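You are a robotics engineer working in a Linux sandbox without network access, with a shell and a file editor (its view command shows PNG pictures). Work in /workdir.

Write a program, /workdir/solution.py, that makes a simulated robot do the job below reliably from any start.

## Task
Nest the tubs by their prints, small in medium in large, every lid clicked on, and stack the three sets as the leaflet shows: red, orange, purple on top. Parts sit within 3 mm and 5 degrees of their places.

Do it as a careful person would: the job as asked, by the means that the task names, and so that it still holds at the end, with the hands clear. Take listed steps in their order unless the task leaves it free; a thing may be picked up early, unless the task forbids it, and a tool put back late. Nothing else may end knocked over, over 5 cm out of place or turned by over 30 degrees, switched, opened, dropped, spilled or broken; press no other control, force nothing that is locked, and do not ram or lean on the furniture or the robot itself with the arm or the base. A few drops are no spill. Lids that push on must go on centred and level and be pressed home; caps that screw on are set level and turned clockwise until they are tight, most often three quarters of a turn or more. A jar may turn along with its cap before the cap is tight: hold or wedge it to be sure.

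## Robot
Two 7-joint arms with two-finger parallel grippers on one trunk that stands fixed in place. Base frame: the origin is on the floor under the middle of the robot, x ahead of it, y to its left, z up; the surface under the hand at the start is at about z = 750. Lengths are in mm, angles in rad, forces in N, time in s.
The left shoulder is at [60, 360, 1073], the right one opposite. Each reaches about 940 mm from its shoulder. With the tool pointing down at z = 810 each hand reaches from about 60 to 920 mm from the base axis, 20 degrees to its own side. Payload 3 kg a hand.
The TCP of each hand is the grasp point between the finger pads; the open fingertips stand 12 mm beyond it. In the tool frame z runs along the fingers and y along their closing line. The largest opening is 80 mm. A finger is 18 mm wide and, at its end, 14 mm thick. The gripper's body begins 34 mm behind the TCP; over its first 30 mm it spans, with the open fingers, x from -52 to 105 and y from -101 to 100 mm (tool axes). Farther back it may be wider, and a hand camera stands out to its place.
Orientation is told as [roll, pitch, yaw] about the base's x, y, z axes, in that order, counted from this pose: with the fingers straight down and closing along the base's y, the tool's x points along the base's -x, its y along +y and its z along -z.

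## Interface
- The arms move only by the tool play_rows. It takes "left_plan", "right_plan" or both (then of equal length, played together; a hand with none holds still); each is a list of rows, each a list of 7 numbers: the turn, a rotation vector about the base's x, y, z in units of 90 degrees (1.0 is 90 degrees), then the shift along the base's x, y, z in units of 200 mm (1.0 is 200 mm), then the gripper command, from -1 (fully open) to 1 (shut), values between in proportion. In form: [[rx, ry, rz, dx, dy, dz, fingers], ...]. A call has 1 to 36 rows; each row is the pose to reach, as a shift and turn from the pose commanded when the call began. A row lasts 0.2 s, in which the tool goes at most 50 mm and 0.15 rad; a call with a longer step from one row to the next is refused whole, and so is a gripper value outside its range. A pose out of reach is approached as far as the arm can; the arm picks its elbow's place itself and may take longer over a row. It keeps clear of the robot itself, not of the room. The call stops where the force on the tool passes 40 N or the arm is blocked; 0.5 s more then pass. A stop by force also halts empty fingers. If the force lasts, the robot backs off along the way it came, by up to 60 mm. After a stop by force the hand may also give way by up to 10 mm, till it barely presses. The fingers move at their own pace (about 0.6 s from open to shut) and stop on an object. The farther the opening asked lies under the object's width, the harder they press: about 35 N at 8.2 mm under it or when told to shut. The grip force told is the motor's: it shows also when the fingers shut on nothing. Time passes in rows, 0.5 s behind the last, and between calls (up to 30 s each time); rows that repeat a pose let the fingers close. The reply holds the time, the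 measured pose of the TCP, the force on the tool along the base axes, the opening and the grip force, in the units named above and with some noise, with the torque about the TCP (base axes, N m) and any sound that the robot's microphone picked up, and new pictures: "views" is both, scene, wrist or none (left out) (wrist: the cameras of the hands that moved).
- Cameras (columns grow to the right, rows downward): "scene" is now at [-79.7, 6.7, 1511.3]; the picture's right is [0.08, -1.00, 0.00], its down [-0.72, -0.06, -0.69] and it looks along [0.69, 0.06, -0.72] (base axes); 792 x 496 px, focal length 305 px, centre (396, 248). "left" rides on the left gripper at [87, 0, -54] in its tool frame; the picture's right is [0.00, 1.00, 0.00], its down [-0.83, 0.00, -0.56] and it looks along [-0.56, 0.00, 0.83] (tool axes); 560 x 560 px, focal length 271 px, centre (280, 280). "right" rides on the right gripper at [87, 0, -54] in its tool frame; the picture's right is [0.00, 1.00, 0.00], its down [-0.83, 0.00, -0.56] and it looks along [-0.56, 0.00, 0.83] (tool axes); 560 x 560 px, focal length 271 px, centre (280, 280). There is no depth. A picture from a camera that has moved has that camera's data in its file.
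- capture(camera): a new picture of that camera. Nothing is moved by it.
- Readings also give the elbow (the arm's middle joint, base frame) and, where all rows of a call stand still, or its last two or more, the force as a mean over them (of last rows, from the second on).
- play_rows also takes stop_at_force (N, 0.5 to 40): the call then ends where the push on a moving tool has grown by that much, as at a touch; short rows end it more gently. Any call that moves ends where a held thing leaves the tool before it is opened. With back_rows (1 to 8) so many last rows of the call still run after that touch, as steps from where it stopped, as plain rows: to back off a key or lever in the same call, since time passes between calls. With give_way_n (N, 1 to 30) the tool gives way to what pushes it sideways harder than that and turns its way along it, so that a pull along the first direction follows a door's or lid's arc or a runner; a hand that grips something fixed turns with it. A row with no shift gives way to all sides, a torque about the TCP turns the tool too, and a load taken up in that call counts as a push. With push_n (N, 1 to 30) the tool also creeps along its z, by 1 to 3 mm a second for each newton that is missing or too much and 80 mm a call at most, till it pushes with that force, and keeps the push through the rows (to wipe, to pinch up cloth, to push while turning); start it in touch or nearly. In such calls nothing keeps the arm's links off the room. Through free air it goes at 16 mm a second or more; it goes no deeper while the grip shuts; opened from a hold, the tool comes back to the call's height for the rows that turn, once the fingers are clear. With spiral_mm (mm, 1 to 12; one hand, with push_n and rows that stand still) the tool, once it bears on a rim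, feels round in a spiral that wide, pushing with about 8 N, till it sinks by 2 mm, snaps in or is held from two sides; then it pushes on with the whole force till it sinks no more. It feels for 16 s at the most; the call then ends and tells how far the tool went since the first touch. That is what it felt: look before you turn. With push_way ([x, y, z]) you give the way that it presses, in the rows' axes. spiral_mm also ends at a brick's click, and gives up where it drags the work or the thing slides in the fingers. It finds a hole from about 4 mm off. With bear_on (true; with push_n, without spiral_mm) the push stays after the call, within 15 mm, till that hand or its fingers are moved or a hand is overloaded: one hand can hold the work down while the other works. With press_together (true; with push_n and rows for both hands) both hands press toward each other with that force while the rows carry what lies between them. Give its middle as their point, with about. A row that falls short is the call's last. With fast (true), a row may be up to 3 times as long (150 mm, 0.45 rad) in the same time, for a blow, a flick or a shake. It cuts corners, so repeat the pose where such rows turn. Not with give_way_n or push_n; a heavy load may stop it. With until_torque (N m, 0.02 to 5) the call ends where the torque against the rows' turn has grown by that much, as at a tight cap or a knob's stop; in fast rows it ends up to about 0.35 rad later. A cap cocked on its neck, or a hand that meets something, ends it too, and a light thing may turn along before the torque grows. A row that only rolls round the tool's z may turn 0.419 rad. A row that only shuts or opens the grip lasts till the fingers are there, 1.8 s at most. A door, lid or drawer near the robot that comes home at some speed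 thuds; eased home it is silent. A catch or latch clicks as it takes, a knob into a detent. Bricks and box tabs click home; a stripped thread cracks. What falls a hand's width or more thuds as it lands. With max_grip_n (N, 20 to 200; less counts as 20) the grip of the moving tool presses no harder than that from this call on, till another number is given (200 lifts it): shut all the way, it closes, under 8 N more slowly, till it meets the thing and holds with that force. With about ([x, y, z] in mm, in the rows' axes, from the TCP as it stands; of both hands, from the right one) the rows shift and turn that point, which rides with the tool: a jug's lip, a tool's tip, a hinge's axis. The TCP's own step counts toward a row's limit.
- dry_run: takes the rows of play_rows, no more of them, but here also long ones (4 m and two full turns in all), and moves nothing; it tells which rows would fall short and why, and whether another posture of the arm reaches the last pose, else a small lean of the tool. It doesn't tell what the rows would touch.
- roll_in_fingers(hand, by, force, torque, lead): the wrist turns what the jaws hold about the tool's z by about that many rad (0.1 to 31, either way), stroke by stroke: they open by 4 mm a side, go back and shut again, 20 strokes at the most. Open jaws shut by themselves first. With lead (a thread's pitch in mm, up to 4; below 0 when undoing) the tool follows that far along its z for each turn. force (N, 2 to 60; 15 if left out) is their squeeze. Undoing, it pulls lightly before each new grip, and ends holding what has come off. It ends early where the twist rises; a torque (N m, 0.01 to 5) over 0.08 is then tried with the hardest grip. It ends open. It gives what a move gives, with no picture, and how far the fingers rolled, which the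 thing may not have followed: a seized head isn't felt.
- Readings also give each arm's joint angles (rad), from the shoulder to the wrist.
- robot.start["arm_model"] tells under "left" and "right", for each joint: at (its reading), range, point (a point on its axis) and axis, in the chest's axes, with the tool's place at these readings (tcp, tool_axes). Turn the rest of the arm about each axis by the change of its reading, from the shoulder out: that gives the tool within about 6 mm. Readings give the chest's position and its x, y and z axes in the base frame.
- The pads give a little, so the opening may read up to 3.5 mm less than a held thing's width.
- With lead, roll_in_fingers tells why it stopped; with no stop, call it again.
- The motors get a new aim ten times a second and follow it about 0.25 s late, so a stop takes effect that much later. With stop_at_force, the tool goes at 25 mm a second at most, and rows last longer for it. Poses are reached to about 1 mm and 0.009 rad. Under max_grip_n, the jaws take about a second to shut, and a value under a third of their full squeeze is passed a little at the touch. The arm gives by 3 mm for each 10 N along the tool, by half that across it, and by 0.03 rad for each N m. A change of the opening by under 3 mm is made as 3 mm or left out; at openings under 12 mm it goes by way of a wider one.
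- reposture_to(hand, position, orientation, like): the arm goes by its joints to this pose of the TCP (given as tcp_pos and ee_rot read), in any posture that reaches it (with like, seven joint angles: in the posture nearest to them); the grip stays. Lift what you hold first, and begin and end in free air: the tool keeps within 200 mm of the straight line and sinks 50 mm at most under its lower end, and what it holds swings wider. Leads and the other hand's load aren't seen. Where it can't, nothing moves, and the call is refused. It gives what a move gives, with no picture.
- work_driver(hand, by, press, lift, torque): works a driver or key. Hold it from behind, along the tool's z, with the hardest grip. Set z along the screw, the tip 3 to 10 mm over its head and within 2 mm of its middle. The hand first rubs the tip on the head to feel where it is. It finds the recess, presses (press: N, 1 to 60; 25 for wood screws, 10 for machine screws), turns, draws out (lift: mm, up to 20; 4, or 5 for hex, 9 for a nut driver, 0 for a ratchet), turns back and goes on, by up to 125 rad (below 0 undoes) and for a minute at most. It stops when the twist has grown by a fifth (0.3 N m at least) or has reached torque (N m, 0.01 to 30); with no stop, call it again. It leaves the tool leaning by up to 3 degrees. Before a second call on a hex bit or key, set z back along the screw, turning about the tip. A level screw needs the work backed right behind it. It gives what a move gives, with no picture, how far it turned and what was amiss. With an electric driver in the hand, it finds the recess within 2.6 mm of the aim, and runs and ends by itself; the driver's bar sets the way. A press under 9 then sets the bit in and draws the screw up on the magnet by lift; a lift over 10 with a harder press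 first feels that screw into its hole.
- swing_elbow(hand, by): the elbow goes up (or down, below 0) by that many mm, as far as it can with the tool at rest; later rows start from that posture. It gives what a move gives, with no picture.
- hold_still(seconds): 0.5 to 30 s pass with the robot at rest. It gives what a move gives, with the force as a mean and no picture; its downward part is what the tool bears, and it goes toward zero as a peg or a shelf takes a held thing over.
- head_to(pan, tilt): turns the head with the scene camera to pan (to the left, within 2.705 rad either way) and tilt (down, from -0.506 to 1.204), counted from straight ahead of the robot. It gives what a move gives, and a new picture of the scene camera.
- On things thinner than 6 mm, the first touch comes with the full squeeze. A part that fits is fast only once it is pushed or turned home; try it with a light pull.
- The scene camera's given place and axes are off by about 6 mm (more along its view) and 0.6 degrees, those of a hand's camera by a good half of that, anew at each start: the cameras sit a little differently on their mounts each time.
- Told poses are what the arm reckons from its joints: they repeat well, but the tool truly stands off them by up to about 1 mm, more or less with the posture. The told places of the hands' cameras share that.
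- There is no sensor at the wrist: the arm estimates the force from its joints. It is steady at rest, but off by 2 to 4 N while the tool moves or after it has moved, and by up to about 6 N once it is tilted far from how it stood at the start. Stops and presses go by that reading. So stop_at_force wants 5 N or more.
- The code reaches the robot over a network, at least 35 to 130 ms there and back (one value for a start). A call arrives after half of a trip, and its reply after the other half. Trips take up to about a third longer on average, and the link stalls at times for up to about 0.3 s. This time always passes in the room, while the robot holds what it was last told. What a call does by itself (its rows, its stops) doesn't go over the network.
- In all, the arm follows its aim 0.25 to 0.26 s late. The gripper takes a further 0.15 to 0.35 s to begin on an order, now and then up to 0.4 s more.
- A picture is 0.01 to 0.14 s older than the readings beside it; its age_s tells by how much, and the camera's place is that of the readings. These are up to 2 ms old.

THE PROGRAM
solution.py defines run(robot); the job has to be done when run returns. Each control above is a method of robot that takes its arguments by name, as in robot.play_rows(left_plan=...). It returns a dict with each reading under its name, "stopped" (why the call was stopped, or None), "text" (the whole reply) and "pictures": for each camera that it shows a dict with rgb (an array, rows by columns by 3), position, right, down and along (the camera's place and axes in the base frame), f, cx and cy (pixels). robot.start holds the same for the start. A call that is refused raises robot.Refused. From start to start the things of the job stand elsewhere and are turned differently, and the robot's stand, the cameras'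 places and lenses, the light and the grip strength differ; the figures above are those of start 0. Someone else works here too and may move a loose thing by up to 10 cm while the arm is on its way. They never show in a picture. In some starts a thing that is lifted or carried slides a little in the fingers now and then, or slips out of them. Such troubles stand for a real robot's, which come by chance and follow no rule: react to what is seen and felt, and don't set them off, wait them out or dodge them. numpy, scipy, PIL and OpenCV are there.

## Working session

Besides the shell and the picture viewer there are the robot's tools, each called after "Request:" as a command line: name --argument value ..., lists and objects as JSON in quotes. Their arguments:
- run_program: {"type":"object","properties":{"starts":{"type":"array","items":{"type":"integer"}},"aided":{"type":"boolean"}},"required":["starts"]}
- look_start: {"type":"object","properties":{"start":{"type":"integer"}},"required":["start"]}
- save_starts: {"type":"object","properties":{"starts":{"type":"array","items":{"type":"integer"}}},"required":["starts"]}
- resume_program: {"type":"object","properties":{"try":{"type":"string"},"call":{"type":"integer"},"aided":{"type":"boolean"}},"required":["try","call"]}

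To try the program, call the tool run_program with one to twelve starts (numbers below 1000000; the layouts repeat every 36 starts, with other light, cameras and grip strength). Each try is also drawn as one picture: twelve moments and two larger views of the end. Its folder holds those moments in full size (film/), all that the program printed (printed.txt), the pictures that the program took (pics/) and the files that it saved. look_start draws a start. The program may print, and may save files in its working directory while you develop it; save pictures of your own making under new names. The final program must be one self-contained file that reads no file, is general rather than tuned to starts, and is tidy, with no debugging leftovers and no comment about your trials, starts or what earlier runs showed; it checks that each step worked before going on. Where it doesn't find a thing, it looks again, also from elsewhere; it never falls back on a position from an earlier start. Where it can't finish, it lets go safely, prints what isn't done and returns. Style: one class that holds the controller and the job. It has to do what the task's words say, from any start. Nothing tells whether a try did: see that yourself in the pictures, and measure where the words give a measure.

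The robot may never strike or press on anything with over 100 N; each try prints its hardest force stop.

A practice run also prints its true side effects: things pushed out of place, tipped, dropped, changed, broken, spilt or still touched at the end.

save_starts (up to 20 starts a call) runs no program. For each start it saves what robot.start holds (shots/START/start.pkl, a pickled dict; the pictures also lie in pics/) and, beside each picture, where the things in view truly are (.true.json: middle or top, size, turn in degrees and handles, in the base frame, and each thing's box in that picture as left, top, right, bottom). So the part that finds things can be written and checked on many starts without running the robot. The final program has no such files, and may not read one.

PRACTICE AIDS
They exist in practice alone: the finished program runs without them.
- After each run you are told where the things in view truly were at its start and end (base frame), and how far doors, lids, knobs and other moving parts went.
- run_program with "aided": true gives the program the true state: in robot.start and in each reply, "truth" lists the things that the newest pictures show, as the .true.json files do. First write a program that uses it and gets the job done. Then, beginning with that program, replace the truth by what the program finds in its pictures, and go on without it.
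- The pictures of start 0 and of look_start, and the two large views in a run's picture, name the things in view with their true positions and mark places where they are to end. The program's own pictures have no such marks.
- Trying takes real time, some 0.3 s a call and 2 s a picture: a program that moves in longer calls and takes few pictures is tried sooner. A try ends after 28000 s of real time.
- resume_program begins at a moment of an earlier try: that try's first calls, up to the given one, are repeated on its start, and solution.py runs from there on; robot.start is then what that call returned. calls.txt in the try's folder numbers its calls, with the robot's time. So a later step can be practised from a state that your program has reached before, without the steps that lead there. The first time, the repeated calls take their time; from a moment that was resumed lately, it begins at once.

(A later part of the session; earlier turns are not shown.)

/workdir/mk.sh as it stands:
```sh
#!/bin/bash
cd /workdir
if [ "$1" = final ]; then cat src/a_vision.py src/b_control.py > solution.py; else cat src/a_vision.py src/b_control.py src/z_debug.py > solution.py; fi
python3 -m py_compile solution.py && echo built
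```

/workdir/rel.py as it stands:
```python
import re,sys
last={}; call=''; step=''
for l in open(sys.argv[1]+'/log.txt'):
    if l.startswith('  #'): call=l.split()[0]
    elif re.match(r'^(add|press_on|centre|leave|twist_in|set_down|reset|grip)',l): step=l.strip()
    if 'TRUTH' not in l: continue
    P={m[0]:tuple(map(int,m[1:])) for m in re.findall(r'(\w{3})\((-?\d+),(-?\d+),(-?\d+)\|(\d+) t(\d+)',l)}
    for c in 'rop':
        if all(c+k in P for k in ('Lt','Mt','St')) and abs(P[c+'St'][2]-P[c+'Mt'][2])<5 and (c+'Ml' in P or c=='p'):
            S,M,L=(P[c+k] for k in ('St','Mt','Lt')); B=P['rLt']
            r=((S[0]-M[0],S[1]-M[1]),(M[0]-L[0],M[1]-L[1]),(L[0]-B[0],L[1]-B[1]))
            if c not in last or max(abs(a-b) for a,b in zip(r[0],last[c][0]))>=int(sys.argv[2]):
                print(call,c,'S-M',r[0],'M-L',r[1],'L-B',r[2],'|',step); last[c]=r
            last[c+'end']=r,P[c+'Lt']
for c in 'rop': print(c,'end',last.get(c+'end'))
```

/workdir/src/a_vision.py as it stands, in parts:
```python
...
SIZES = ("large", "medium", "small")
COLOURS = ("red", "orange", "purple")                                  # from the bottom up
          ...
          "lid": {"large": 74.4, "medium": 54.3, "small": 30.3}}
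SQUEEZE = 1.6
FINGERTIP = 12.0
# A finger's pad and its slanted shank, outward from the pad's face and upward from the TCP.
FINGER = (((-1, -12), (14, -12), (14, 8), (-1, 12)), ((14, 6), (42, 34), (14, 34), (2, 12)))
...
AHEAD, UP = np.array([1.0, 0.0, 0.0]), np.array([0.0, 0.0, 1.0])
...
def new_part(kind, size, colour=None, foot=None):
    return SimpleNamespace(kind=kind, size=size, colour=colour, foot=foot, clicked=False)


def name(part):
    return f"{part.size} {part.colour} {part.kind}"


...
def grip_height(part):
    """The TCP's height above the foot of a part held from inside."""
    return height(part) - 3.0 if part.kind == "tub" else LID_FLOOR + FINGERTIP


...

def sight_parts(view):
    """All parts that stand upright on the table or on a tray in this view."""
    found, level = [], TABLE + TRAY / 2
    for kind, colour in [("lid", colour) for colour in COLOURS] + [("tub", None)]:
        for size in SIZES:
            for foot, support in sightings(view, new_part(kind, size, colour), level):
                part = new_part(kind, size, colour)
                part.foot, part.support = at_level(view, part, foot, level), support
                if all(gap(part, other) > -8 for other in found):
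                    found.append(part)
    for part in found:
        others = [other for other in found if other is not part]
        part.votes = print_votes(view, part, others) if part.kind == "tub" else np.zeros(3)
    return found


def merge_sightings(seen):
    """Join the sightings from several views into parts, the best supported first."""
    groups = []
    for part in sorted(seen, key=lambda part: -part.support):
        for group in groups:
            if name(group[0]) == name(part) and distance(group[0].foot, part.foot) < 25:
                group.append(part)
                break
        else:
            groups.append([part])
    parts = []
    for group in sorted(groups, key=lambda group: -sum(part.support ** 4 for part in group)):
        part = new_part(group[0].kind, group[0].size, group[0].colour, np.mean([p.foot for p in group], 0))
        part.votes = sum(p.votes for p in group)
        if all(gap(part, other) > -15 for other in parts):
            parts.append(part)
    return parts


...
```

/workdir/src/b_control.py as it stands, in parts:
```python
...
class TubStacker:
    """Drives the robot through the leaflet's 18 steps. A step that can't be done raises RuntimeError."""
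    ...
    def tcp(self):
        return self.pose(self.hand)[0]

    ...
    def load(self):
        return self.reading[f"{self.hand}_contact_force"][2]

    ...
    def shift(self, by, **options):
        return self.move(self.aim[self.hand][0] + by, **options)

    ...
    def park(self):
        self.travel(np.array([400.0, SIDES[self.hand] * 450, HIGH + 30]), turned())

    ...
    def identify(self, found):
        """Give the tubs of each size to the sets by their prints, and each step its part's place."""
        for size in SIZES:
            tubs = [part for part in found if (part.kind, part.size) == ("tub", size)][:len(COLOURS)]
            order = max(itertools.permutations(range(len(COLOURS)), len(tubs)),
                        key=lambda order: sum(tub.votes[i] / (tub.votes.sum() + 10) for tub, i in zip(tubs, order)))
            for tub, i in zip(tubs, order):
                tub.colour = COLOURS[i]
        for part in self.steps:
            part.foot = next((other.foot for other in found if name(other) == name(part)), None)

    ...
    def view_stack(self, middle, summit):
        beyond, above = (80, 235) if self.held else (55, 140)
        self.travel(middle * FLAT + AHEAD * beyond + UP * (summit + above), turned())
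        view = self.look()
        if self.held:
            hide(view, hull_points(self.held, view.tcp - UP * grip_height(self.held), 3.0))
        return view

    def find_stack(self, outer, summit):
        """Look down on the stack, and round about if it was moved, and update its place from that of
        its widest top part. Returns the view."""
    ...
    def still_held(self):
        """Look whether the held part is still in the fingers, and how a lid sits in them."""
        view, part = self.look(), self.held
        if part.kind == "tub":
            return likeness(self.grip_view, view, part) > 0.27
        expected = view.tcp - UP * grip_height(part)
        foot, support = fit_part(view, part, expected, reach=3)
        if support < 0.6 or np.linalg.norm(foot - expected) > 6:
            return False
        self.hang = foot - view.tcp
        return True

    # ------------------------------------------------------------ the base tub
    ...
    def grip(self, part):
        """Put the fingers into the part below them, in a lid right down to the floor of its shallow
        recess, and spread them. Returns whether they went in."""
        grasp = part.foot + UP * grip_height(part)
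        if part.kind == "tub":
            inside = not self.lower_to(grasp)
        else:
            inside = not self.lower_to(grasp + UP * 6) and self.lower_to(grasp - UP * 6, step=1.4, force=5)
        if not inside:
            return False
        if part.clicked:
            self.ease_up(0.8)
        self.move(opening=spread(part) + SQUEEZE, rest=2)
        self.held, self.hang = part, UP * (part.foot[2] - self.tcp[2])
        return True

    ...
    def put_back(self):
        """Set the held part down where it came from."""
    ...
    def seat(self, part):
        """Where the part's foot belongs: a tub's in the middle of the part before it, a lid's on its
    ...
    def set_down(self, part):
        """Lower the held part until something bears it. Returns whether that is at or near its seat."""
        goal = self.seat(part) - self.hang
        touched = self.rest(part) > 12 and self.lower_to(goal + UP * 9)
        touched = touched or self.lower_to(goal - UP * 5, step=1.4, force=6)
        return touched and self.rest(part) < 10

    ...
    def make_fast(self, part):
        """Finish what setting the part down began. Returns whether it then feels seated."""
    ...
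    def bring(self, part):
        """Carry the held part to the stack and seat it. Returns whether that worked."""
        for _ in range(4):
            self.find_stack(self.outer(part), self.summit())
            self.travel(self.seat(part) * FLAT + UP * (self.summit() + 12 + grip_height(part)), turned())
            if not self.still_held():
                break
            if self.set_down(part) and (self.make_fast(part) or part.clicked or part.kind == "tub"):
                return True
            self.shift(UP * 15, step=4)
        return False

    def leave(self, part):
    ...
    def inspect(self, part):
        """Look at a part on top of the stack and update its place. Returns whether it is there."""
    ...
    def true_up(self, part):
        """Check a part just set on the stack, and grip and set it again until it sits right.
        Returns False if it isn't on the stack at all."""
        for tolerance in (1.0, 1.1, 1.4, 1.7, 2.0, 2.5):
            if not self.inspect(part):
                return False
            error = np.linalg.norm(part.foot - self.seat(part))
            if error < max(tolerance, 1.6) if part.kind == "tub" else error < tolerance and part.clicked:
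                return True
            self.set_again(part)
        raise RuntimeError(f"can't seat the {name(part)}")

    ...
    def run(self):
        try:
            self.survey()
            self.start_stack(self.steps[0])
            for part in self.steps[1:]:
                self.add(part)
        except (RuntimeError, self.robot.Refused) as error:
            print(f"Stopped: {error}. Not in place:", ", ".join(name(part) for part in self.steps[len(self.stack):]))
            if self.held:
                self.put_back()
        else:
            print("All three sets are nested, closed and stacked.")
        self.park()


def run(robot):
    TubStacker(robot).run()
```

```bash
cd /workdir && grep -E "^add|hang|landed|^SUM|likeness" runs/024_start22/log.txt | head -150
```

```text
  #39 t=64 r [321.0, -119.4, 813.2] [0.124, 0.0, -1.218] F[-0.5, -1.1, 2.1] w2.7 20.0 q[-1.5  -0.17  2.45]  stopped in row 10 (right hand): the force on the tool changed by as mu
add medium red tub
     likeness medium red tub 0.77
     hang [ -0.   -0.  -52.4]
     likeness medium red tub 0.63
     hang [ -0.   -0.  -52.4]
  #131 t=184 l [373.2, -102.3, 804.2] [0.0, 0.0, 0.002] F[1.5, 0.3, -0.6] w58.1 0.1 q[0.46 0.55 0.48]  stopped in row 11 (left hand): the force on the tool changed by as muc
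     landed [ 0.42 -0.75 -0.98]
     landed [ 0.42 -0.75 -0.98]
SUM medium red tub left seen rest -1.0  to seat [ 0.24 -0.99  0.  ] to base [ 0.24 -0.99] base z 750.2 t 189.5
add small red tub
     likeness small red tub 0.76
     hang [ -0.    -0.   -41.97]
     likeness small red tub 0.56
     hang [ -0.    -0.   -41.97]
     landed [ 0.31 -0.52 -1.09]
     likeness small red tub 0.48
     hang [ -0.    -0.   -41.97]
  #164 t=228 l [373.8, -102.7, 796.5] [-0.003, -0.002, -0.004] F[0.7, 0.2, 2.3] w34.5 0.1 q[0.43 0.59 0.51]  stopped in row 10 (left hand): the force on the tool changed by as muc
     landed [ 0.74  0.13 -1.21]
     landed [ 0.74  0.13 -1.21]
SUM small red tub left seen rest -1.2  to seat [ 0.15 -0.53  0.  ] to base [ 0.36 -1.55] base z 750.3 t 233.1
add small red lid
  #179 t=249 r [556.3, -16.6, 767.4] [0.0, -0.004, -0.002] F[-1.2, -2.1, 1.6] w16.5 0.0 q[-0.02  0.81  0.62]  stopped in row 7 (right hand): the force on the tool changed by as muc
     hang [ -0.37   0.2  -17.93]
     hang [ -0.18   0.25 -18.37]
  #190 t=264 r [373.7, -102.8, 814.3] [0.002, 0.002, -0.002] F[0.1, -1.2, 3.0] w30.9 0.1 q[-0.29  0.3   0.84]  stopped in row 7 (right hand): the force on the tool changed by as muc
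     landed [-0.13  0.12  3.41]
  #198 t=272 r [373.6, -102.7, 810.4] [0.004, 0.001, -0.002] F[-2.8, 0.0, 1.8] w30.9 0.0 q[-0.26  0.31  0.81]  stopped in row 7 (right hand): the force on the tool changed by as muc
     landed [-0.01 -0.24 -0.49]
     landed [-0.01 -0.24 -0.49]
SUM small red lid right seen rest -0.5 clicked to seat [-1.22  0.53  0.  ] to base [-0.97 -0.42] base z 750.2 t 279.0
  #208 t=286 r [373.0, -100.8, 810.5] [-0.005, 0.0, 0.002] F[-3.6, -1.5, 2.9] w22.0 0.5 q[-0.26  0.31  0.81]  stopped in row 8 (right hand): the force on the tool changed by as muc
  #213 t=292 r [373.5, -103.1, 811.3] [-0.005, 0.0, 0.002] F[-1.4, -2.1, 1.5] w31.2 0.0 q[-0.27  0.3   0.81]  stopped in row 7 (right hand): the force on the tool changed by as muc
     landed [-0.17 -1.04 -0.1 ]
  #216 t=296 r [374.2, -101.9, 811.1] [-0.005, 0.0, 0.002] F[-2.0, -2.9, 2.4] w31.2 0.1 q[-0.26  0.31  0.81]  stopped in row 6 (right hand): the force on the tool changed by as muc
     landed [ 0.53  0.16 -0.3 ]
     landed [ 0.53  0.16 -0.3 ]
SUM small red lid right seen rest -0.3 clicked to seat [-0.6  -0.28  0.  ] to base [-0.31 -1.19] base z 750.2 t 302.4
add medium red lid
  #233 t=317 r [607.0, -165.3, 767.7] [0.002, 0.004, -0.941] F[-0.7, -2.5, 2.5] w40.2 0.0 q[0.22 0.62 0.12]  stopped in row 6 (right hand): the force on the tool changed by as muc
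     hang [ -0.22  -0.04 -17.56]
     hang [  0.16   0.13 -18.23]
  #244 t=330 r [372.9, -101.7, 823.0] [0.0, 0.0, -0.002] F[-0.5, -3.2, 1.3] w55.2 0.0 q[0.34 0.15 0.32]  stopped in row 7 (right hand): the force on the tool changed by as muc
     landed [-0.53  0.27  3.24]
  #252 t=339 r [373.9, -100.8, 819.3] [0.0, 0.0, -0.002] F[-1.5, -1.2, 2.2] w55.2 0.0 q[0.34 0.17 0.31]  stopped in row 7 (right hand): the force on the tool changed by as muc
     landed [ 0.73  0.29 -0.46]
  #255 t=343 r [372.9, -100.7, 819.4] [0.0, 0.0, -0.002] F[-1.2, -1.3, 2.6] w55.2 0.0 q[0.34 0.17 0.31]  stopped in row 7 (right hand): the force on the tool changed by as muc
     landed [-0.27  0.39 -0.36]
     landed [-0.27  0.39 -0.36]
SUM medium red lid right seen rest -0.4 clicked to seat [-1.54 -0.24  0.  ] to base [-1.54 -0.24] base z 750.4 t 349.8
  #266 t=356 r [372.0, -101.2, 819.4] [0.0, 0.0, -0.002] F[-3.5, -0.6, 3.1] w46.3 0.1 q[0.32 0.17 0.33]  stopped in row 7 (right hand): the force on the tool changed by as muc
  #271 t=362 r [374.0, -99.8, 820.4] [0.0, 0.0, -0.002] F[-1.5, -1.7, 2.0] w55.2 0.1 q[0.32 0.17 0.33]  stopped in row 7 (right hand): the force on the tool changed by as muc
     landed [0.46 0.82 0.  ]
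  #274 t=366 r [374.0, -100.7, 820.2] [0.0, 0.0, -0.002] F[-0.2, -1.7, 1.2] w55.2 0.1 q[0.32 0.17 0.33]  stopped in row 6 (right hand): the force on the tool changed by as muc
     landed [ 0.46 -0.08 -0.2 ]
     landed [ 0.46 -0.08 -0.2 ]
SUM medium red lid right seen rest -0.2 clicked to seat [-0.86  0.44  0.  ] to base [-0.86  0.44] base z 750.6 t 372.1
  #284 t=378 r [371.9, -100.9, 819.6] [0.0, 0.0, -0.002] F[-0.1, -1.1, 2.3] w46.3 0.0 q[0.29 0.17 0.35]  stopped in row 7 (right hand): the force on the tool changed by as muc
  #289 t=384 r [374.2, -100.5, 820.3] [0.0, 0.0, -0.002] F[-0.4, -2.4, 2.1] w55.1 0.0 q[0.29 0.17 0.35]  stopped in row 7 (right hand): the force on the tool changed by as muc
     landed [ 0.45  0.04 -0.3 ]
     landed [ 0.45  0.04 -0.3 ]
SUM medium red lid right seen rest -0.3 clicked to seat [0.7 0.7 0. ] to base [0.7 0.7] base z 750.0 t 390.3
  #299 t=396 r [374.7, -101.1, 819.2] [-0.002, -0.005, 0.007] F[-1.0, -1.5, 3.6] w46.0 0.0 q[0.27 0.18 0.37]  stopped in row 6 (right hand): the force on the tool changed by as muc
  #304 t=403 r [373.6, -101.2, 820.1] [-0.002, -0.005, 0.007] F[-1.8, -0.1, -0.2] w55.1 0.1 q[0.27 0.17 0.37]  stopped in row 6 (right hand): the force on the tool changed by as muc
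     landed [-0.29 -0.27 -0.4 ]
     landed [-0.29 -0.27 -0.4 ]
SUM medium red lid right seen rest -0.4 clicked to seat [-0.65 -0.1   0.  ] to base [-0.65 -0.1 ] base z 750.5 t 408.4
  #314 t=415 r [373.3, -100.8, 819.4] [-0.002, 0.004, -0.002] F[-1.3, -2.4, 1.4] w46.1 0.1 q[0.25 0.18 0.39]  stopped in row 6 (right hand): the force on the tool changed by as muc
  #319 t=422 r [374.4, -99.9, 820.6] [-0.002, 0.004, -0.002] F[-1.5, -1.3, 2.1] w55.2 0.0 q[0.25 0.18 0.39]  stopped in row 7 (right hand): the force on the tool changed by as muc
     landed [0.38 0.66 0.1 ]
  #322 t=426 r [373.9, -100.4, 820.3] [-0.002, 0.004, -0.002] F[-0.8, -2.2, 3.3] w55.2 0.0 q[0.25 0.17 0.39]  stopped in row 6 (right hand): the force on the tool changed by as muc
     landed [-0.12  0.16 -0.2 ]
     landed [-0.12  0.16 -0.2 ]
SUM medium red lid right seen rest -0.2 clicked to seat [-0.3   0.46  0.  ] to base [-0.3   0.46] base z 750.1 t 431.9
  #332 t=438 r [373.7, -99.7, 819.5] [0.005, -0.002, 0.0] F[-1.5, -0.7, 2.6] w46.3 0.1 q[0.23 0.18 0.41]  stopped in row 6 (right hand): the force on the tool changed by as muc
  #337 t=444 r [373.9, -100.3, 820.2] [0.005, -0.002, 0.0] F[-1.7, -1.5, 2.6] w55.2 0.1 q[0.23 0.17 0.41]  stopped in row 7 (right hand): the force on the tool changed by as muc
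     landed [-0.06  0.08 -0.3 ]
     landed [-0.06  0.08 -0.3 ]
SUM medium red lid right seen rest -0.3 clicked to seat [-0.39  0.57  0.  ] to base [-0.39  0.57] base z 750.2 t 449.6
SUM medium red lid right seen rest -0.3 clicked to seat [-0.41  0.56  0.  ] to base [-0.41  0.56] base z 750.5 t 450.6
add large red lid
  #355 t=464 l [698.9, 168.1, 767.8] [-0.003, 0.004, -0.314] F[0.1, 0.3, 2.7] w60.5 0.2 q[0.14 0.81 0.16]  stopped in row 6 (left hand): the force on the tool changed by as much
     hang [  0.57  -0.21 -18.33]
     hang [  0.63  -0.11 -18.05]
  #366 t=477 l [372.9, -101.5, 832.4] [-0.003, -0.002, -0.003] F[0.1, 0.6, 1.4] w75.3 0.1 q[0.61 0.45 0.35]  stopped in row 7 (left hand): the force on the tool changed by as much
     landed [ 0.17 -0.54  3.67]
     landed [-325.86 -269.32   -0.23]
SUM large red lid left seen rest -0.2 clicked to seat [0. 0. 0.] to base [ 0.68 -1.62] base z 749.9 t 489.5
add large orange tub
     likeness large orange tub 0.72
     hang [ -0.    -0.   -65.12]
     likeness large orange tub 0.61
     hang [ -0.    -0.   -65.12]
  #396 t=514 l [374.1, -102.1, 881.3] [0.007, 0.002, 0.002] F[1.8, -1.2, 0.5] w78.5 0.1 q[0.58 0.34 0.39]  stopped in row 10 (left hand): the force on the tool changed by as muc
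     landed [0.11 0.12 0.2 ]
     landed [-0.49  0.42 -2.9 ]
SUM large orange tub left seen rest -2.9  to seat [ 0.38 -0.19  0.  ] to base [ 1.07 -1.81] base z 749.9 t 530.6
add medium orange tub
     likeness medium orange tub 0.67
     hang [ -0.   -0.  -53.4]
     likeness medium orange tub 0.52
     hang [ -0.   -0.  -53.4]
  #432 t=558 l [373.4, -102.6, 872.0] [-0.003, 0.002, -0.002] F[1.5, -1.0, 2.0] w58.1 0.0 q[0.57 0.36 0.4 ]  stopped in row 11 (left hand): the force on the tool changed by as muc
     landed [ 0.18 -0.44 -0.58]
     landed [ 0.18 -0.44 -0.58]
SUM medium orange tub left seen rest -0.6  to seat [0.14 0.5  0.  ] to base [ 1.21 -1.31] base z 750.5 t 562.3
add small orange tub
     likeness small orange tub 0.72
     hang [ -0.    -0.   -41.09]
     likeness small orange tub 0.44
     hang [ -0.    -0.   -41.09]
  #456 t=591 l [373.9, -101.7, 862.4] [0.0, 0.0, 0.007] F[2.2, -0.9, 1.3] w34.3 0.0 q[0.56 0.39 0.41]  stopped in row 11 (left hand): the force on the tool changed by as muc
     landed [ 0.59 -0.03 -1.09]
     landed [ 0.59 -0.03 -1.09]
SUM small orange tub left seen rest -1.1  to seat [-0.54 -0.12  0.  ] to base [ 0.68 -1.44] base z 750.3 t 596.4
add small orange lid
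  #469 t=608 l [732.9, 316.8, 772.5] [0.0, 0.0, -0.002] F[1.5, -0.9, 2.8] w16.2 0.1 q[0.   0.81 0.07]  stopped in row 9 (left hand): the force on the tool changed by as much
     hang [ -0.26  -0.2  -16.73]
     hang [  0.25  -0.16 -17.44]
  #480 t=622 l [372.6, -101.8, 880.7] [0.0, 0.0, -0.002] F[2.5, -0.2, 3.0] w31.1 0.1 q[0.56 0.34 0.41]  stopped in row 7 (left hand): the force on the tool changed by as much
     landed [-0.02  0.09  4.25]
  #490 t=633 l [373.5, -102.5, 876.8] [0.0, -0.002, -0.002] F[3.0, 0.7, 3.7] w31.2 0.1 q[0.56 0.35 0.41]  stopped in row 7 (left hand): the force on the tool changed by as much
     landed [ 0.45 -0.73  0.35]
  #493 t=637 l [372.8, -102.0, 876.6] [0.0, -0.002, -0.002] F[2.3, -0.4, 4.1] w31.2 0.0 q[0.56 0.35 0.41]  stopped in row 8 (left hand): the force on the tool changed by as much
     landed [-0.25 -0.23  0.15]
     landed [-0.25 -0.23  0.15]
SUM small orange lid left seen rest 0.2 clicked to seat [-0.75  1.15  0.  ] to base [ 0.73 -0.69] base z 750.4 t 643.1
  #503 t=650 l [373.1, -101.0, 876.4] [0.0, 0.0, -0.003] F[1.7, -1.2, 3.0] w22.2 0.2 q[0.56 0.35 0.41]  stopped in row 8 (left hand): the force on the tool changed by as much
  #508 t=656 l [374.5, -102.4, 877.4] [0.0, 0.0, -0.003] F[1.2, -0.5, 3.7] w31.1 0.0 q[0.57 0.35 0.4 ]  stopped in row 8 (left hand): the force on the tool changed by as much
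     landed [ 0.75 -0.03 -0.3 ]
  #511 t=660 l [373.2, -102.7, 877.1] [0.0, -0.002, -0.003] F[1.6, 0.2, 3.2] w31.1 0.0 q[0.57 0.35 0.4 ]  stopped in row 8 (left hand): the force on the tool changed by as much
     landed [-0.55 -0.33 -0.6 ]
     landed [-0.55 -0.33 -0.6 ]
SUM small orange lid left seen rest -0.6 clicked to seat [-1.26  0.31  0.  ] to base [ 0.44 -1.78] base z 750.4 t 666.3
  #521 t=673 l [372.9, -102.7, 876.4] [0.002, 0.0, -0.003] F[1.5, -0.1, 2.5] w22.1 0.0 q[0.57 0.35 0.4 ]  stopped in row 8 (left hand): the force on the tool changed by as much
  #526 t=680 l [373.6, -102.1, 877.0] [0.0, 0.0, -0.003] F[1.7, -1.3, 2.7] w30.9 0.0 q[0.57 0.35 0.4 ]  stopped in row 8 (left hand): the force on the tool changed by as much
     landed [-0.51  0.77 -0.5 ]
  #529 t=683 l [374.5, -103.3, 877.0] [0.0, 0.0, -0.003] F[1.6, -0.7, 1.8] w31.1 0.0 q[0.57 0.35 0.4 ]  stopped in row 8 (left hand): the force on the tool changed by as much
     landed [ 0.39 -0.43 -0.5 ]
     landed [ 0.39 -0.43 -0.5 ]
SUM small orange lid left seen rest -0.5 clicked to seat [ 0.19 -0.16  0.  ] to base [ 2.05 -2.51] base z 750.4 t 689.4
add medium orange lid
  #543 t=702 l [592.4, 468.0, 772.5] [0.0, 0.004, 1.578] F[1.2, 0.8, 1.6] w40.0 0.2 q[-0.11  0.54 -0.08]  stopped in row 8 (left hand): the force on the tool changed by as much
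     hang [  0.06   0.12 -17.63]
     hang [  0.35   0.18 -17.99]
  #554 t=717 l [373.8, -103.7, 889.6] [0.001, 0.0, -0.002] F[0.5, -0.4, 1.6] w55.2 0.1 q[0.58 0.33 0.4 ]  stopped in row 8 (left hand): the force on the tool changed by as much
     landed [ 0.27 -0.28  3.73]
  #561 t=725 l [373.1, -103.0, 885.8] [0.0, 0.0, -0.002] F[3.2, -1.7, 1.9] w55.2 0.2 q[0.58 0.33 0.4 ]  stopped in row 8 (left hand): the force on the tool changed by as much
     landed [ 0.29 -0.11 -0.07]
```

```bash
cd /workdir && cp src/b_control.py src/b_control_v024.py && cp src/a_vision.py src/a_vision_v024.py && python3 - <<'EOF'
import re
def sub(path, old, new):
    s = open(path).read()
    assert s.count(old) == 1, (path, old, s.count(old))
    open(path, "w").write(s.replace(old, new))
A, B = "src/a_vision.py", "src/b_control.py"
sub(A, "SQUEEZE = 1.6\n", "SQUEEZE = 1.6\nSAG = -0.6                   # where a gripped part's middle lies ahead of the told TCP\n")
sub(A, """        part.votes = sum(p.votes for p in group)
""", """        part.votes = sum(p.votes for p in group)
        part.support = min(1.0, sum(p.support ** 4 for p in group))
""")
sub(B, """            tubs = [part for part in found if (part.kind, part.size) == ("tub", size)][:len(COLOURS)]
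            order = max(itertools.permutations(range(len(COLOURS)), len(tubs)),
                        key=lambda order: sum(tub.votes[i] / (tub.votes.sum() + 10) for tub, i in zip(tubs, order)))
            for tub, i in zip(tubs, order):
                tub.colour = COLOURS[i]
""", """            tubs = [part for part in found if (part.kind, part.size) == ("tub", size)]
            best = max(itertools.permutations(tubs, len(COLOURS)), default=(), key=lambda order: sum(
                tub.support * (0.5 + tub.votes[i] / (tub.votes.sum() + 10)) for i, tub in enumerate(order)))
            for tub, colour in zip(best, COLOURS):
                tub.colour = colour
""")
sub(B, """        \"\"\"Look whether the held part is still in the fingers, and how a lid sits in them.\"\"\"
""", """        \"\"\"Look whether the held part is still in the fingers, and whether a lid has slid in them.\"\"\"
""")
sub(B, """        self.hang = foot - view.tcp
        return True
""", """        if np.linalg.norm(foot - view.tcp - self.hang) > 2:
            self.hang = foot - view.tcp
        return True
""")
sub(B, """        self.held, self.hang = part, UP * (part.foot[2] - self.tcp[2])
""", """        below = grip_height(part) if part.kind == "lid" and not part.clicked else self.tcp[2] - part.foot[2]
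        self.held, self.hang = part, AHEAD * SAG - UP * below
""")
sub(B, """            if not self.still_held():
                break
            if self.set_down(part) and (self.make_fast(part) or part.clicked or part.kind == "tub"):
                return True
            self.shift(UP * 15, step=4)
        return False
""", """            seen = self.still_held()
            if self.set_down(part) and (self.make_fast(part) or part.clicked or part.kind == "tub"):
                return True
            self.shift(UP * 15, step=4)
            if not seen:
                break
        return False
""")
sub(B, """        for tolerance in (1.0, 1.1, 1.4, 1.7, 2.0, 2.5):
            if not self.inspect(part):
                return False
            error = np.linalg.norm(part.foot - self.seat(part))
            if error < max(tolerance, 1.6) if part.kind == "tub" else error < tolerance and part.clicked:
                return True
""", """        closest = 1.6 if part.kind == "tub" else 1.0 if part.size == "small" else 1.2
        for tolerance in (1.0, 1.1, 1.4, 1.7, 2.0, 2.5):
            if not self.inspect(part):
                return False
            error = np.linalg.norm(part.foot - self.seat(part))
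            if error < max(tolerance, closest) and (part.kind == "tub" or part.clicked):
                print(f"The {name(part)} is in place, {error:.1f} mm from its seat.")
                return True
""")
sub(B, """            if self.held:
                self.put_back()
        else:
            print("All three sets are nested, closed and stacked.")
        self.park()
""", """        else:
            print("All three sets are nested, closed and stacked.")
        with contextlib.suppress(self.robot.Refused):
            if self.held:
                self.put_back()
            self.park()
""")
EOF
./mk.sh && cat off.py && ls runs/024_start22 runs/024_start22/pics | head -30
```

```text
built
import json,re,glob,time
exec(open('/workdir/src/a_vision.py').read())
np.set_printoptions(precision=2,suppress=True,linewidth=200)
def mounts(run):
    M={}
    for l in open(run+'/log.txt'):
        m=re.match(r'\s+mount (\w+) (\[.*\])',l)
        if m: M[m[1]]=np.array(eval(m[2]))
    return M
def load(run,n,opening,mount=None):
    f=sorted(g for g in glob.glob(f'{run}/pics/*.json') if '/000_' not in g)[n-1]; j=json.load(open(f)); h=f.split('_')[-1][:-5]
    j['rgb']=cv2.imread(f[:-5]+'.png')[:,:,::-1]
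    cam=np.array([j['right'],j['down'],j['along']]).T
    tool=np.array([[0,1,0],[-0.8275,0,-0.5615],[-0.5615,0,0.8275]]).T
    T=cam@np.linalg.inv(tool); tcp=np.array(j['position'])-T@[87,0,-54]
    turn=Rotation.from_matrix(T@np.diag([-1.,1,-1]))
    v=make_view(j,mounts(run)[h] if mount is None else mount,tcp,turn,opening); v.raw=j['rgb']; v.turn=turn
    return v
def draw(v,part,foot,sc=1.6):
    im=v.raw[:,:,::-1].astype(np.float32); im=(im*1.4*(0.6+0.4*v.free[...,None])).clip(0,255).astype(np.uint8)
    im=cv2.resize(im,None,fx=sc,fy=sc,interpolation=cv2.INTER_CUBIC)
    for p in project(v,edge_points(v,part,foot,ANGLES)[0]): cv2.circle(im,tuple(((p+0.5)*sc-0.5).round().astype(int).tolist()),1,(0,255,0),-1)
    return im[::-1,::-1]
def strip(v,part,foot):
    offs=np.arange(-8,8.01,0.125); pts,ac=edge_points(v,part,foot,np.linspace(0,2*np.pi,720))
    g=sample(v,v.grey,pts[:,None]+ac[:,None]*offs[:,None]).T
    g=g-np.median(g,0); return cv2.cvtColor((128+g*400).clip(0,255).astype(np.uint8),cv2.COLOR_GRAY2BGR)
runs/024_start22:
calls.txt
film
film.png
log.txt
pics
printed.txt
solution.py

runs/024_start22/pics:
000_left.json
000_left.png
000_right.json
000_right.png
000_scene.json
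000_scene.png
006_right.json
006_right.png
008_right.json
008_right.png
011_right.json
011_right.png
013_right.json
013_right.png
019_left.json
019_left.png
022_left.json
022_left.png
024_left.json
024_left.png
```

```bash
cd /workdir && sed -i 's/^SAG = -0.6                   # where a gripped part.s middle lies ahead of the told TCP/GRIP_BIAS = -0.6             # how far a gripped part'"'"'s middle lies ahead of the told TCP/' src/a_vision.py && sed -i 's/AHEAD \* SAG/AHEAD * GRIP_BIAS/' src/b_control.py && grep -n "GRIP_BIAS\|SAG" src/a_vision.py src/b_control.py && ./mk.sh && cat > t10.py <<'EOF'
exec(open('off.py').read())
exec(open('src/b_control.py').read())
import sys
run=sys.argv[1]
seen=[]
for n in range(1,11):
    v=load(run,n,80.0,np.zeros(6)); seen+=sight_parts(v)
found=merge_sightings(seen)
j=TubStacker.__new__(TubStacker)
j.steps=[new_part(kind, size, colour) for colour in COLOURS for kind, sizes in (("tub", SIZES), ("lid", SIZES[::-1])) for size in sizes]
j.identify(found)
for p in found: print(name(p),p.foot.round(),round(p.support,2),p.votes)
EOF
python3 t10.py runs/024_start22; grep -m1 "large red tub'" runs/024_start22/log.txt
```

```text
src/a_vision.py:36:GRIP_BIAS = -0.6             # how far a gripped part's middle lies ahead of the told TCP
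src/b_control.py:327:        self.held, self.hang = part, AHEAD * GRIP_BIAS - UP * below
built
medium orange tub [635. 322. 752.] 1.0 [ 206. 3919.    0.]
medium red lid [ 606. -166.  752.] 1.0 [0. 0. 0.]
medium purple tub [ 618. -300.  752.] 1.0 [ 73.   0. 909.]
large red lid [701. 171. 752.] 1.0 [0. 0. 0.]
small orange lid [739. 320. 752.] 1.0 [0. 0. 0.]
large orange lid [511. 337. 752.] 1.0 [0. 0. 0.]
large orange tub [718. 463. 752.] 1.0 [   0. 2672.    4.]
small red lid [556. -17. 752.] 1.0 [0. 0. 0.]
medium purple lid [ 578. -449.  752.] 1.0 [0. 0. 0.]
small purple lid [ 721. -297.  752.] 1.0 [0. 0. 0.]
small orange tub [490. 482. 752.] 1.0 [  0. 595.   0.]
large purple lid [ 493. -314.  752.] 1.0 [0. 0. 0.]
medium red tub [669.  33. 752.] 1.0 [1262.    0.    0.]
medium orange lid [595. 472. 752.] 1.0 [0. 0. 0.]
large purple tub [ 702. -439.  752.] 1.0 [  0.   0. 405.]
small purple tub [ 472. -458.  752.] 1.0 [ 0.  0. 78.]
small red tub [530. 146. 752.] 1.0 [77.  0.  0.]
large red tub [835. -75. 752.] 1.0 [371.   0.   0.]
[('large red tub', [835.0, -75.0]), ('medium red tub', [669.0, 33.0]), ('small red tub', [530.0, 146.0]), ('small red lid', [556.0, -17.0]), ('medium red lid', [606.0, -166.0]), ('large red lid', [701.0, 171.0]), ('large orange tub', [718.0, 463.0]), ('medium orange tub', [635.0, 322.0]), ('small orange tub', [490.0, 482.0]), ('small orange lid', [739.0, 320.0]), ('medium orange lid', [595.0, 472.0]), ('large orange lid', [511.0, 337.0]), ('large purple tub', [702.0, -439.0]), ('medium purple tub', [618.0, -300.0]), ('small purple tub', [472.0, -458.0]), ('small purple lid', [721.0, -297.0]), ('medium purple lid', [578.0, -449.0]), ('large purple lid', [493.0, -314.0])]
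```

```bash
cd /workdir && python3 - <<'EOF'
def sub(path, old, new):
    s = open(path).read()
    assert s.count(old) == 1, (path, old, s.count(old))
    open(path, "w").write(s.replace(old, new))
B = "src/b_control.py"
sub(B, """        \"\"\"Give the tubs of each size to the sets by their prints, and each step its part's place.\"\"\"
""", """        \"\"\"Give the tubs of each size to the sets, once two of their three prints are plain to see,
        and give each step its part's place.\"\"\"
""")
sub(B, """            best = max(itertools.permutations(tubs, len(COLOURS)), default=(), key=lambda order: sum(
                tub.support * (0.5 + tub.votes[i] / (tub.votes.sum() + 10)) for i, tub in enumerate(order)))
            for tub, colour in zip(best, COLOURS):
                tub.colour = colour
""", """            best = max(itertools.permutations(tubs, len(COLOURS)), default=(), key=lambda order: sum(
                tub.support * (0.5 + share(tub.votes, i)) for i, tub in enumerate(order)))
            if sum(share(tub.votes, i) > 0.6 for i, tub in enumerate(best)) >= 2:
                for tub, colour in zip(best, COLOURS):
                    tub.colour = colour
""")
sub("src/a_vision.py", """def sight_parts(view):
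""", """def share(votes, index):
    return votes[index] / (votes.sum() + 10)


def sight_parts(view):
""")
EOF
./mk.sh && python3 t10.py runs/024_start22 | grep tub
```

```text
built
medium orange tub [635. 322. 752.] 1.0 [ 206. 3919.    0.]
medium purple tub [ 618. -300.  752.] 1.0 [ 73.   0. 909.]
large orange tub [718. 463. 752.] 1.0 [   0. 2672.    4.]
small orange tub [490. 482. 752.] 1.0 [  0. 595.   0.]
medium red tub [669.  33. 752.] 1.0 [1262.    0.    0.]
large purple tub [ 702. -439.  752.] 1.0 [  0.   0. 405.]
small purple tub [ 472. -458.  752.] 1.0 [ 0.  0. 78.]
small red tub [530. 146. 752.] 1.0 [77.  0.  0.]
large red tub [835. -75. 752.] 1.0 [371.   0.   0.]
```

Request:
run_program --starts '[37,50,59]' --aided true

```text
start 37: the program ran to its end; ended at 829 s after 654 calls; force stops 0; side effects: none; picture: runs/025_start37/film.png
truly, at the start (base frame, mm): large printed tub middle [856.0, -41.0, 784.0], turned -76.0 degrees; medium printed tub middle [770.0, 138.0, 778.0], turned -90.0 degrees; small printed tub middle [630.0, 255.0, 772.0], turned 2.0 degrees; large orange print tub middle [816.0, 561.0, 789.0], turned -90.0 degrees; medium orange print tub middle [731.0, 419.0, 783.0], turned -90.0 degrees; small orange print tub middle [585.0, 579.0, 777.0], turned -90.0 degrees; large grape print tub middle [799.0, -347.0, 789.0], turned -92.0 degrees; medium grape print tub middle [719.0, -202.0, 783.0], turned -92.0 degrees; small grape print tub middle [567.0, -357.0, 777.0], turned -92.0 degrees; large lid middle [774.0, 268.0, 755.0], turned -90.0 degrees; medium lid middle [706.0, -66.0, 755.0], turned -90.0 degrees; small lid middle [663.0, 47.0, 755.0], turned -87.0 degrees; large orange lid middle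 [606.0, 433.0, 760.0], turned -90.0 degrees; medium orange lid middle [692.0, 569.0, 760.0], turned -90.0 degrees; small orange lid middle [834.0, 417.0, 760.0], turned -90.0 degrees; large purple lid middle [593.0, -212.0, 760.0], turned -92.0 degrees
truly, at the end (base frame, mm): large printed tub middle [471.0, -22.0, 784.0], turned -71.0 degrees; medium printed tub middle [470.0, -21.0, 781.0], turned -90.0 degrees; large orange print tub middle [471.0, -22.0, 850.0], turned -88.0 degrees; medium orange print tub middle [470.0, -23.0, 847.0], turned -90.0 degrees; large grape print tub middle [471.0, -22.0, 917.0], turned -37.0 degrees; medium grape print tub middle [470.0, -23.0, 914.0], turned -92.0 degrees; small grape print tub middle [470.0, -24.0, 911.0], turned -2.0 degrees; large lid middle [471.0, -22.0, 816.0], turned -162.0 degrees; large orange lid middle [471.0, -22.0, 882.0], turned -90.0 degrees; large purple lid middle [471.0, -22.0, 948.0], turned -92.0 degrees; medium purple lid middle [470.0, -23.0, 939.0], turned -2.0 degrees; small purple lid middle [469.0, -24.0, 930.0], turned -92.0 degrees; porridge oats box middle [632.0, -540.0, 857.0], turned -63.0 degrees; kitchen scale middle [470.0, 722.0, 759.0], turned -90.0 degrees; orange tub tray middle [710.0, 495.0, 756.0], turned -90.0 degrees
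The medium red tub is in place, 0.4 mm from its seat.
The small red tub is in place, 1.1 mm from its seat.
The small red lid is in place, 0.7 mm from its seat.
The medium red lid is in place, 0.7 mm from its seat.
The large red lid is in place, 0.0 mm from its seat.
The large orange tub is in place, 0.3 mm from its seat.
The medium orange tub is in place, 0.3 mm from its seat.
The small orange tub is in place, 0.1 mm from its seat.
The small orange lid is in place, 0.5 mm from its seat.
The medium orange lid is in place, 0.8 mm from its seat.
The large orange lid is in place, 0.0 mm from its seat.
The large purple tub is in place, 0.0 mm from its seat.
The medium purple tub is in place, 0.4 mm from its seat.
The small purple tub is in place, 0.3 mm from its seat.
The small purple lid is in place, 1.0 mm from its seat.
The medium purple lid is in place, 0.8 mm from its seat.
The large purple lid is in place, 0.0 mm from its seat.
All three sets are nested, closed and stacked.
calls 654 time 829.2 cpu 26

start 50: the program ran to its end; ended at 830 s after 645 calls; force stops 0; side effects: none; picture: runs/025_start50/film.png
truly, at the start (base frame, mm): large printed tub middle [878.0, -81.0, 784.0], turned 81.0 degrees; medium printed tub middle [770.0, 88.0, 778.0], turned -90.0 degrees; small printed tub middle [629.0, 172.0, 772.0], turned 61.0 degrees; large orange print tub middle [816.0, 511.0, 789.0], turned -90.0 degrees; medium orange print tub middle [731.0, 369.0, 783.0], turned -90.0 degrees; small orange print tub middle [585.0, 529.0, 777.0], turned -90.0 degrees; large grape print tub middle [816.0, -401.0, 789.0], turned -90.0 degrees; medium grape print tub middle [731.0, -259.0, 783.0], turned -90.0 degrees; small grape print tub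 middle [585.0, -419.0, 777.0], turned -90.0 degrees; large lid middle [763.0, 230.0, 755.0], turned -90.0 degrees; medium lid middle [706.0, -116.0, 755.0], turned -90.0 degrees; small lid middle [679.0, -8.0, 755.0], turned -90.0 degrees; large orange lid middle [606.0, 383.0, 760.0], turned -90.0 degrees; medium orange lid middle [692.0, 519.0, 760.0], turned -90.0 degrees; small orange lid middle [834.0, 367.0, 760.0], turned -90.0 degrees; large purple lid middle [606.0, -273.0, 760.0], turned -90.0 degrees
truly, at the end (base frame, mm): large printed tub middle [488.0, -81.0, 784.0], turned 77.0 degrees; medium printed tub middle [488.0, -81.0, 781.0], turned -90.0 degrees; small printed tub middle [488.0, -81.0, 778.0], turned 61.0 degrees; large orange print tub middle [488.0, -81.0, 850.0], turned -88.0 degrees; medium orange print tub middle [487.0, -81.0, 847.0], turned -89.0 degrees; small orange print tub middle [487.0, -81.0, 844.0], turned -178.0 degrees; large grape print tub middle [488.0, -81.0, 917.0], turned -36.0 degrees; medium grape print tub middle [489.0, -82.0, 914.0], turned -90.0 degrees; small grape print tub middle [489.0, -82.0, 911.0], turned 0.0 degrees; large lid middle [488.0, -81.0, 816.0], turned -161.0 degrees; large orange lid middle [488.0, -81.0, 882.0], turned -89.0 degrees; large purple lid middle [488.0, -81.0, 948.0], turned -90.0 degrees; medium purple lid middle [489.0, -82.0, 939.0], turned 0.0 degrees; small purple lid middle [489.0, -82.0, 930.0], turned -90.0 degrees; porridge oats box middle [632.0, -590.0, 857.0], turned -63.0 degrees; kitchen scale middle [470.0, 672.0, 759.0], turned -90.0 degrees
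The medium red tub is in place, 0.7 mm from its seat.
The small red tub is in place, 0.4 mm from its seat.
The small red lid is in place, 0.8 mm from its seat.
The medium red lid is in place, 0.8 mm from its seat.
The large red lid is in place, 0.0 mm from its seat.
The large orange tub is in place, 0.3 mm from its seat.
The medium orange tub is in place, 1.3 mm from its seat.
The small orange tub is in place, 0.3 mm from its seat.
The small orange lid is in place, 0.7 mm from its seat.
The medium orange lid is in place, 1.2 mm from its seat.
The large orange lid is in place, 0.0 mm from its seat.
The large purple tub is in place, 0.2 mm from its seat.
The medium purple tub is in place, 1.5 mm from its seat.
The small purple tub is in place, 0.2 mm from its seat.
The small purple lid is in place, 0.4 mm from its seat.
The medium purple lid is in place, 1.1 mm from its seat.
The large purple lid is in place, 0.0 mm from its seat.
All three sets are nested, closed and stacked.
calls 645 time 829.7 cpu 25

start 59: the program ran to its end; ended at 862 s after 699 calls; force stops 0; side effects: none; picture: runs/025_start59/film.png
truly, at the start (base frame, mm): large printed tub middle [890.0, -17.0, 784.0], turned 25.0 degrees; medium printed tub middle [731.0, 139.0, 778.0], turned -90.0 degrees; small printed tub middle [594.0, 221.0, 772.0], turned -87.0 degrees; large orange print tub middle [766.0, 561.0, 789.0], turned -90.0 degrees; medium orange print tub middle [681.0, 419.0, 783.0], turned -90.0 degrees; small orange print tub middle [535.0, 579.0, 777.0], turned -90.0 degrees; large grape print tub middle [766.0, -351.0, 789.0], turned -90.0 degrees; medium grape print tub middle [681.0, -209.0, 783.0], turned -90.0 degrees; small grape print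 tub middle [535.0, -369.0, 777.0], turned -90.0 degrees; large lid middle [740.0, 278.0, 755.0], turned -89.0 degrees; medium lid middle [667.0, -64.0, 755.0], turned -90.0 degrees; small lid middle [615.0, 62.0, 755.0], turned -87.0 degrees; large orange lid middle [556.0, 433.0, 760.0], turned -90.0 degrees; medium orange lid middle [642.0, 569.0, 760.0], turned -90.0 degrees; small orange lid middle [784.0, 417.0, 760.0], turned -90.0 degrees; large purple lid middle [556.0, -223.0, 760.0], turned -90.0 degrees
truly, at the end (base frame, mm): large printed tub middle [435.0, -33.0, 784.0], turned 26.0 degrees; medium printed tub middle [434.0, -31.0, 781.0], turned -90.0 degrees; large orange print tub middle [435.0, -32.0, 850.0], turned -143.0 degrees; medium orange print tub middle [435.0, -32.0, 847.0], turned -89.0 degrees; large grape print tub middle [435.0, -33.0, 917.0], turned -36.0 degrees; medium grape print tub middle [435.0, -34.0, 914.0], turned -90.0 degrees; small grape print tub middle [434.0, -33.0, 911.0], turned 0.0 degrees; large lid middle [435.0, -33.0, 816.0], turned -160.0 degrees; large orange lid middle [435.0, -32.0, 882.0], turned -90.0 degrees; large purple lid middle [435.0, -33.0, 948.0], turned -90.0 degrees; medium purple lid middle [435.0, -34.0, 939.0], turned 0.0 degrees; small purple lid middle [434.0, -33.0, 930.0], turned -90.0 degrees; porridge oats box middle [582.0, -540.0, 857.0], turned -63.0 degrees; kitchen scale tare button middle [334.0, 667.0, 769.0], slid to -0.0 (shut 0.0, open 2.0); kitchen scale middle [420.0, 722.0, 759.0], turned -90.0 degrees; orange tub tray middle [660.0, 495.0, 756.0], turned -90.0 degrees
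truly, parts that move: kitchen scale tare button slides from 0 (shut) to 2 (open) mm: -0 at the start, -0 to -0 on the way, -0 at the end
The medium red tub is in place, 0.1 mm from its seat.
The small red tub is in place, 0.6 mm from its seat.
The small red lid is in place, 0.9 mm from its seat.
The medium red lid is in place, 0.2 mm from its seat.
The large red lid is in place, 0.0 mm from its seat.
The large orange tub is in place, 0.7 mm from its seat.
The medium orange tub is in place, 1.1 mm from its seat.
The small orange tub is in place, 0.6 mm from its seat.
The small orange lid is in place, 1.3 mm from its seat.
The medium orange lid is in place, 0.3 mm from its seat.
The large orange lid is in place, 0.0 mm from its seat.
The large purple tub is in place, 0.2 mm from its seat.
The medium purple tub is in place, 0.9 mm from its seat.
The small purple tub is in place, 1.4 mm from its seat.
The small purple lid is in place, 0.9 mm from its seat.
The medium purple lid is in place, 0.6 mm from its seat.
The large purple lid is in place, 0.0 mm from its seat.
All three sets are nested, closed and stacked.
calls 699 time 862.1 cpu 26
```

```bash
cd /workdir; ls runs | tail -5; for s in 37 50 59; do echo == $s; ls runs/025_start$s; python3 rel.py runs/025_start$s 2; grep -c snap runs/025_start$s/log.txt; grep -E "^(search|put_back|set_again)" runs/025_start$s/log.txt | sort | uniq -c; done
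```

```text
023_start13
024_start22
025_start37
025_start50
025_start59
== 37
calls.txt
film
film.png
log.txt
pics
printed.txt
solution.py
#201 r S-M (0, 1) M-L (1, 0) L-B (0, 0) | add medium red lid
#392 o S-M (0, 1) M-L (1, -1) L-B (0, 0) | add medium orange lid
#539 p S-M (0, 0) M-L (0, 1) L-B (0, 0) | set_down small purple tub
r end (((0, 1), (-1, 1), (0, 0)), (471, -22, 784, 68, 0))
o end (((0, 1), (-1, -1), (0, 0)), (471, -22, 850, 68, 0))
p end (((0, -1), (-1, -1), (0, 0)), (471, -22, 917, 69, 0))
9
      4 search large red tub
== 50
calls.txt
film
film.png
log.txt
pics
printed.txt
solution.py
#186 r S-M (0, -1) M-L (1, 0) L-B (0, 0) | add medium red lid
#263 r S-M (1, 1) M-L (0, 1) L-B (0, 0) | twist_in
#372 o S-M (-1, 0) M-L (0, -2) L-B (0, 0) | add medium orange lid
#511 p S-M (0, 0) M-L (2, 0) L-B (0, 0) | set_down small purple tub
#547 p S-M (-2, 0) M-L (2, 0) L-B (1, 0) | set_down small purple lid
#551 p S-M (0, 0) M-L (2, 0) L-B (1, 0) | leave small purple lid
r end (((0, 0), (0, 0), (0, 0)), (488, -81, 784, 68, 0))
o end (((0, 0), (-1, 0), (0, 0)), (488, -81, 850, 69, 0))
p end (((0, 0), (1, -1), (0, 0)), (488, -81, 917, 69, 0))
9
      3 search large red tub
      1 set_again medium purple lid
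== 59
calls.txt
film
film.png
log.txt
pics
printed.txt
solution.py
#209 r S-M (0, -1) M-L (0, 0) L-B (0, 0) | add medium red lid
#253 r S-M (1, -3) M-L (-1, 1) L-B (0, 0) | leave large red lid
#426 o S-M (-1, 1) M-L (1, 0) L-B (0, 0) | add medium orange lid
#525 r S-M (-1, -2) M-L (0, 1) L-B (0, 0) | twist_in
#576 p S-M (0, 1) M-L (0, 0) L-B (1, 0) | set_down small purple tub
#602 p S-M (0, 3) M-L (0, 0) L-B (1, 0) | press_on small purple lid
#609 p S-M (0, 1) M-L (1, 0) L-B (0, 0) | centre small purple lid
#693 r S-M (1, -2) M-L (-1, 2) L-B (0, 0) | leave large purple lid
r end (((1, -2), (-1, 2), (0, 0)), (435, -33, 784, 68, 0))
o end (((-1, 0), (0, 0), (0, 1)), (435, -32, 850, 68, 0))
p end (((-1, 1), (0, -1), (0, 0)), (435, -33, 917, 69, 0))
9
      3 search large red tub
      1 set_again medium orange lid
      2 set_again small orange lid
      1 set_again small purple lid
      1 set_again small red lid
```

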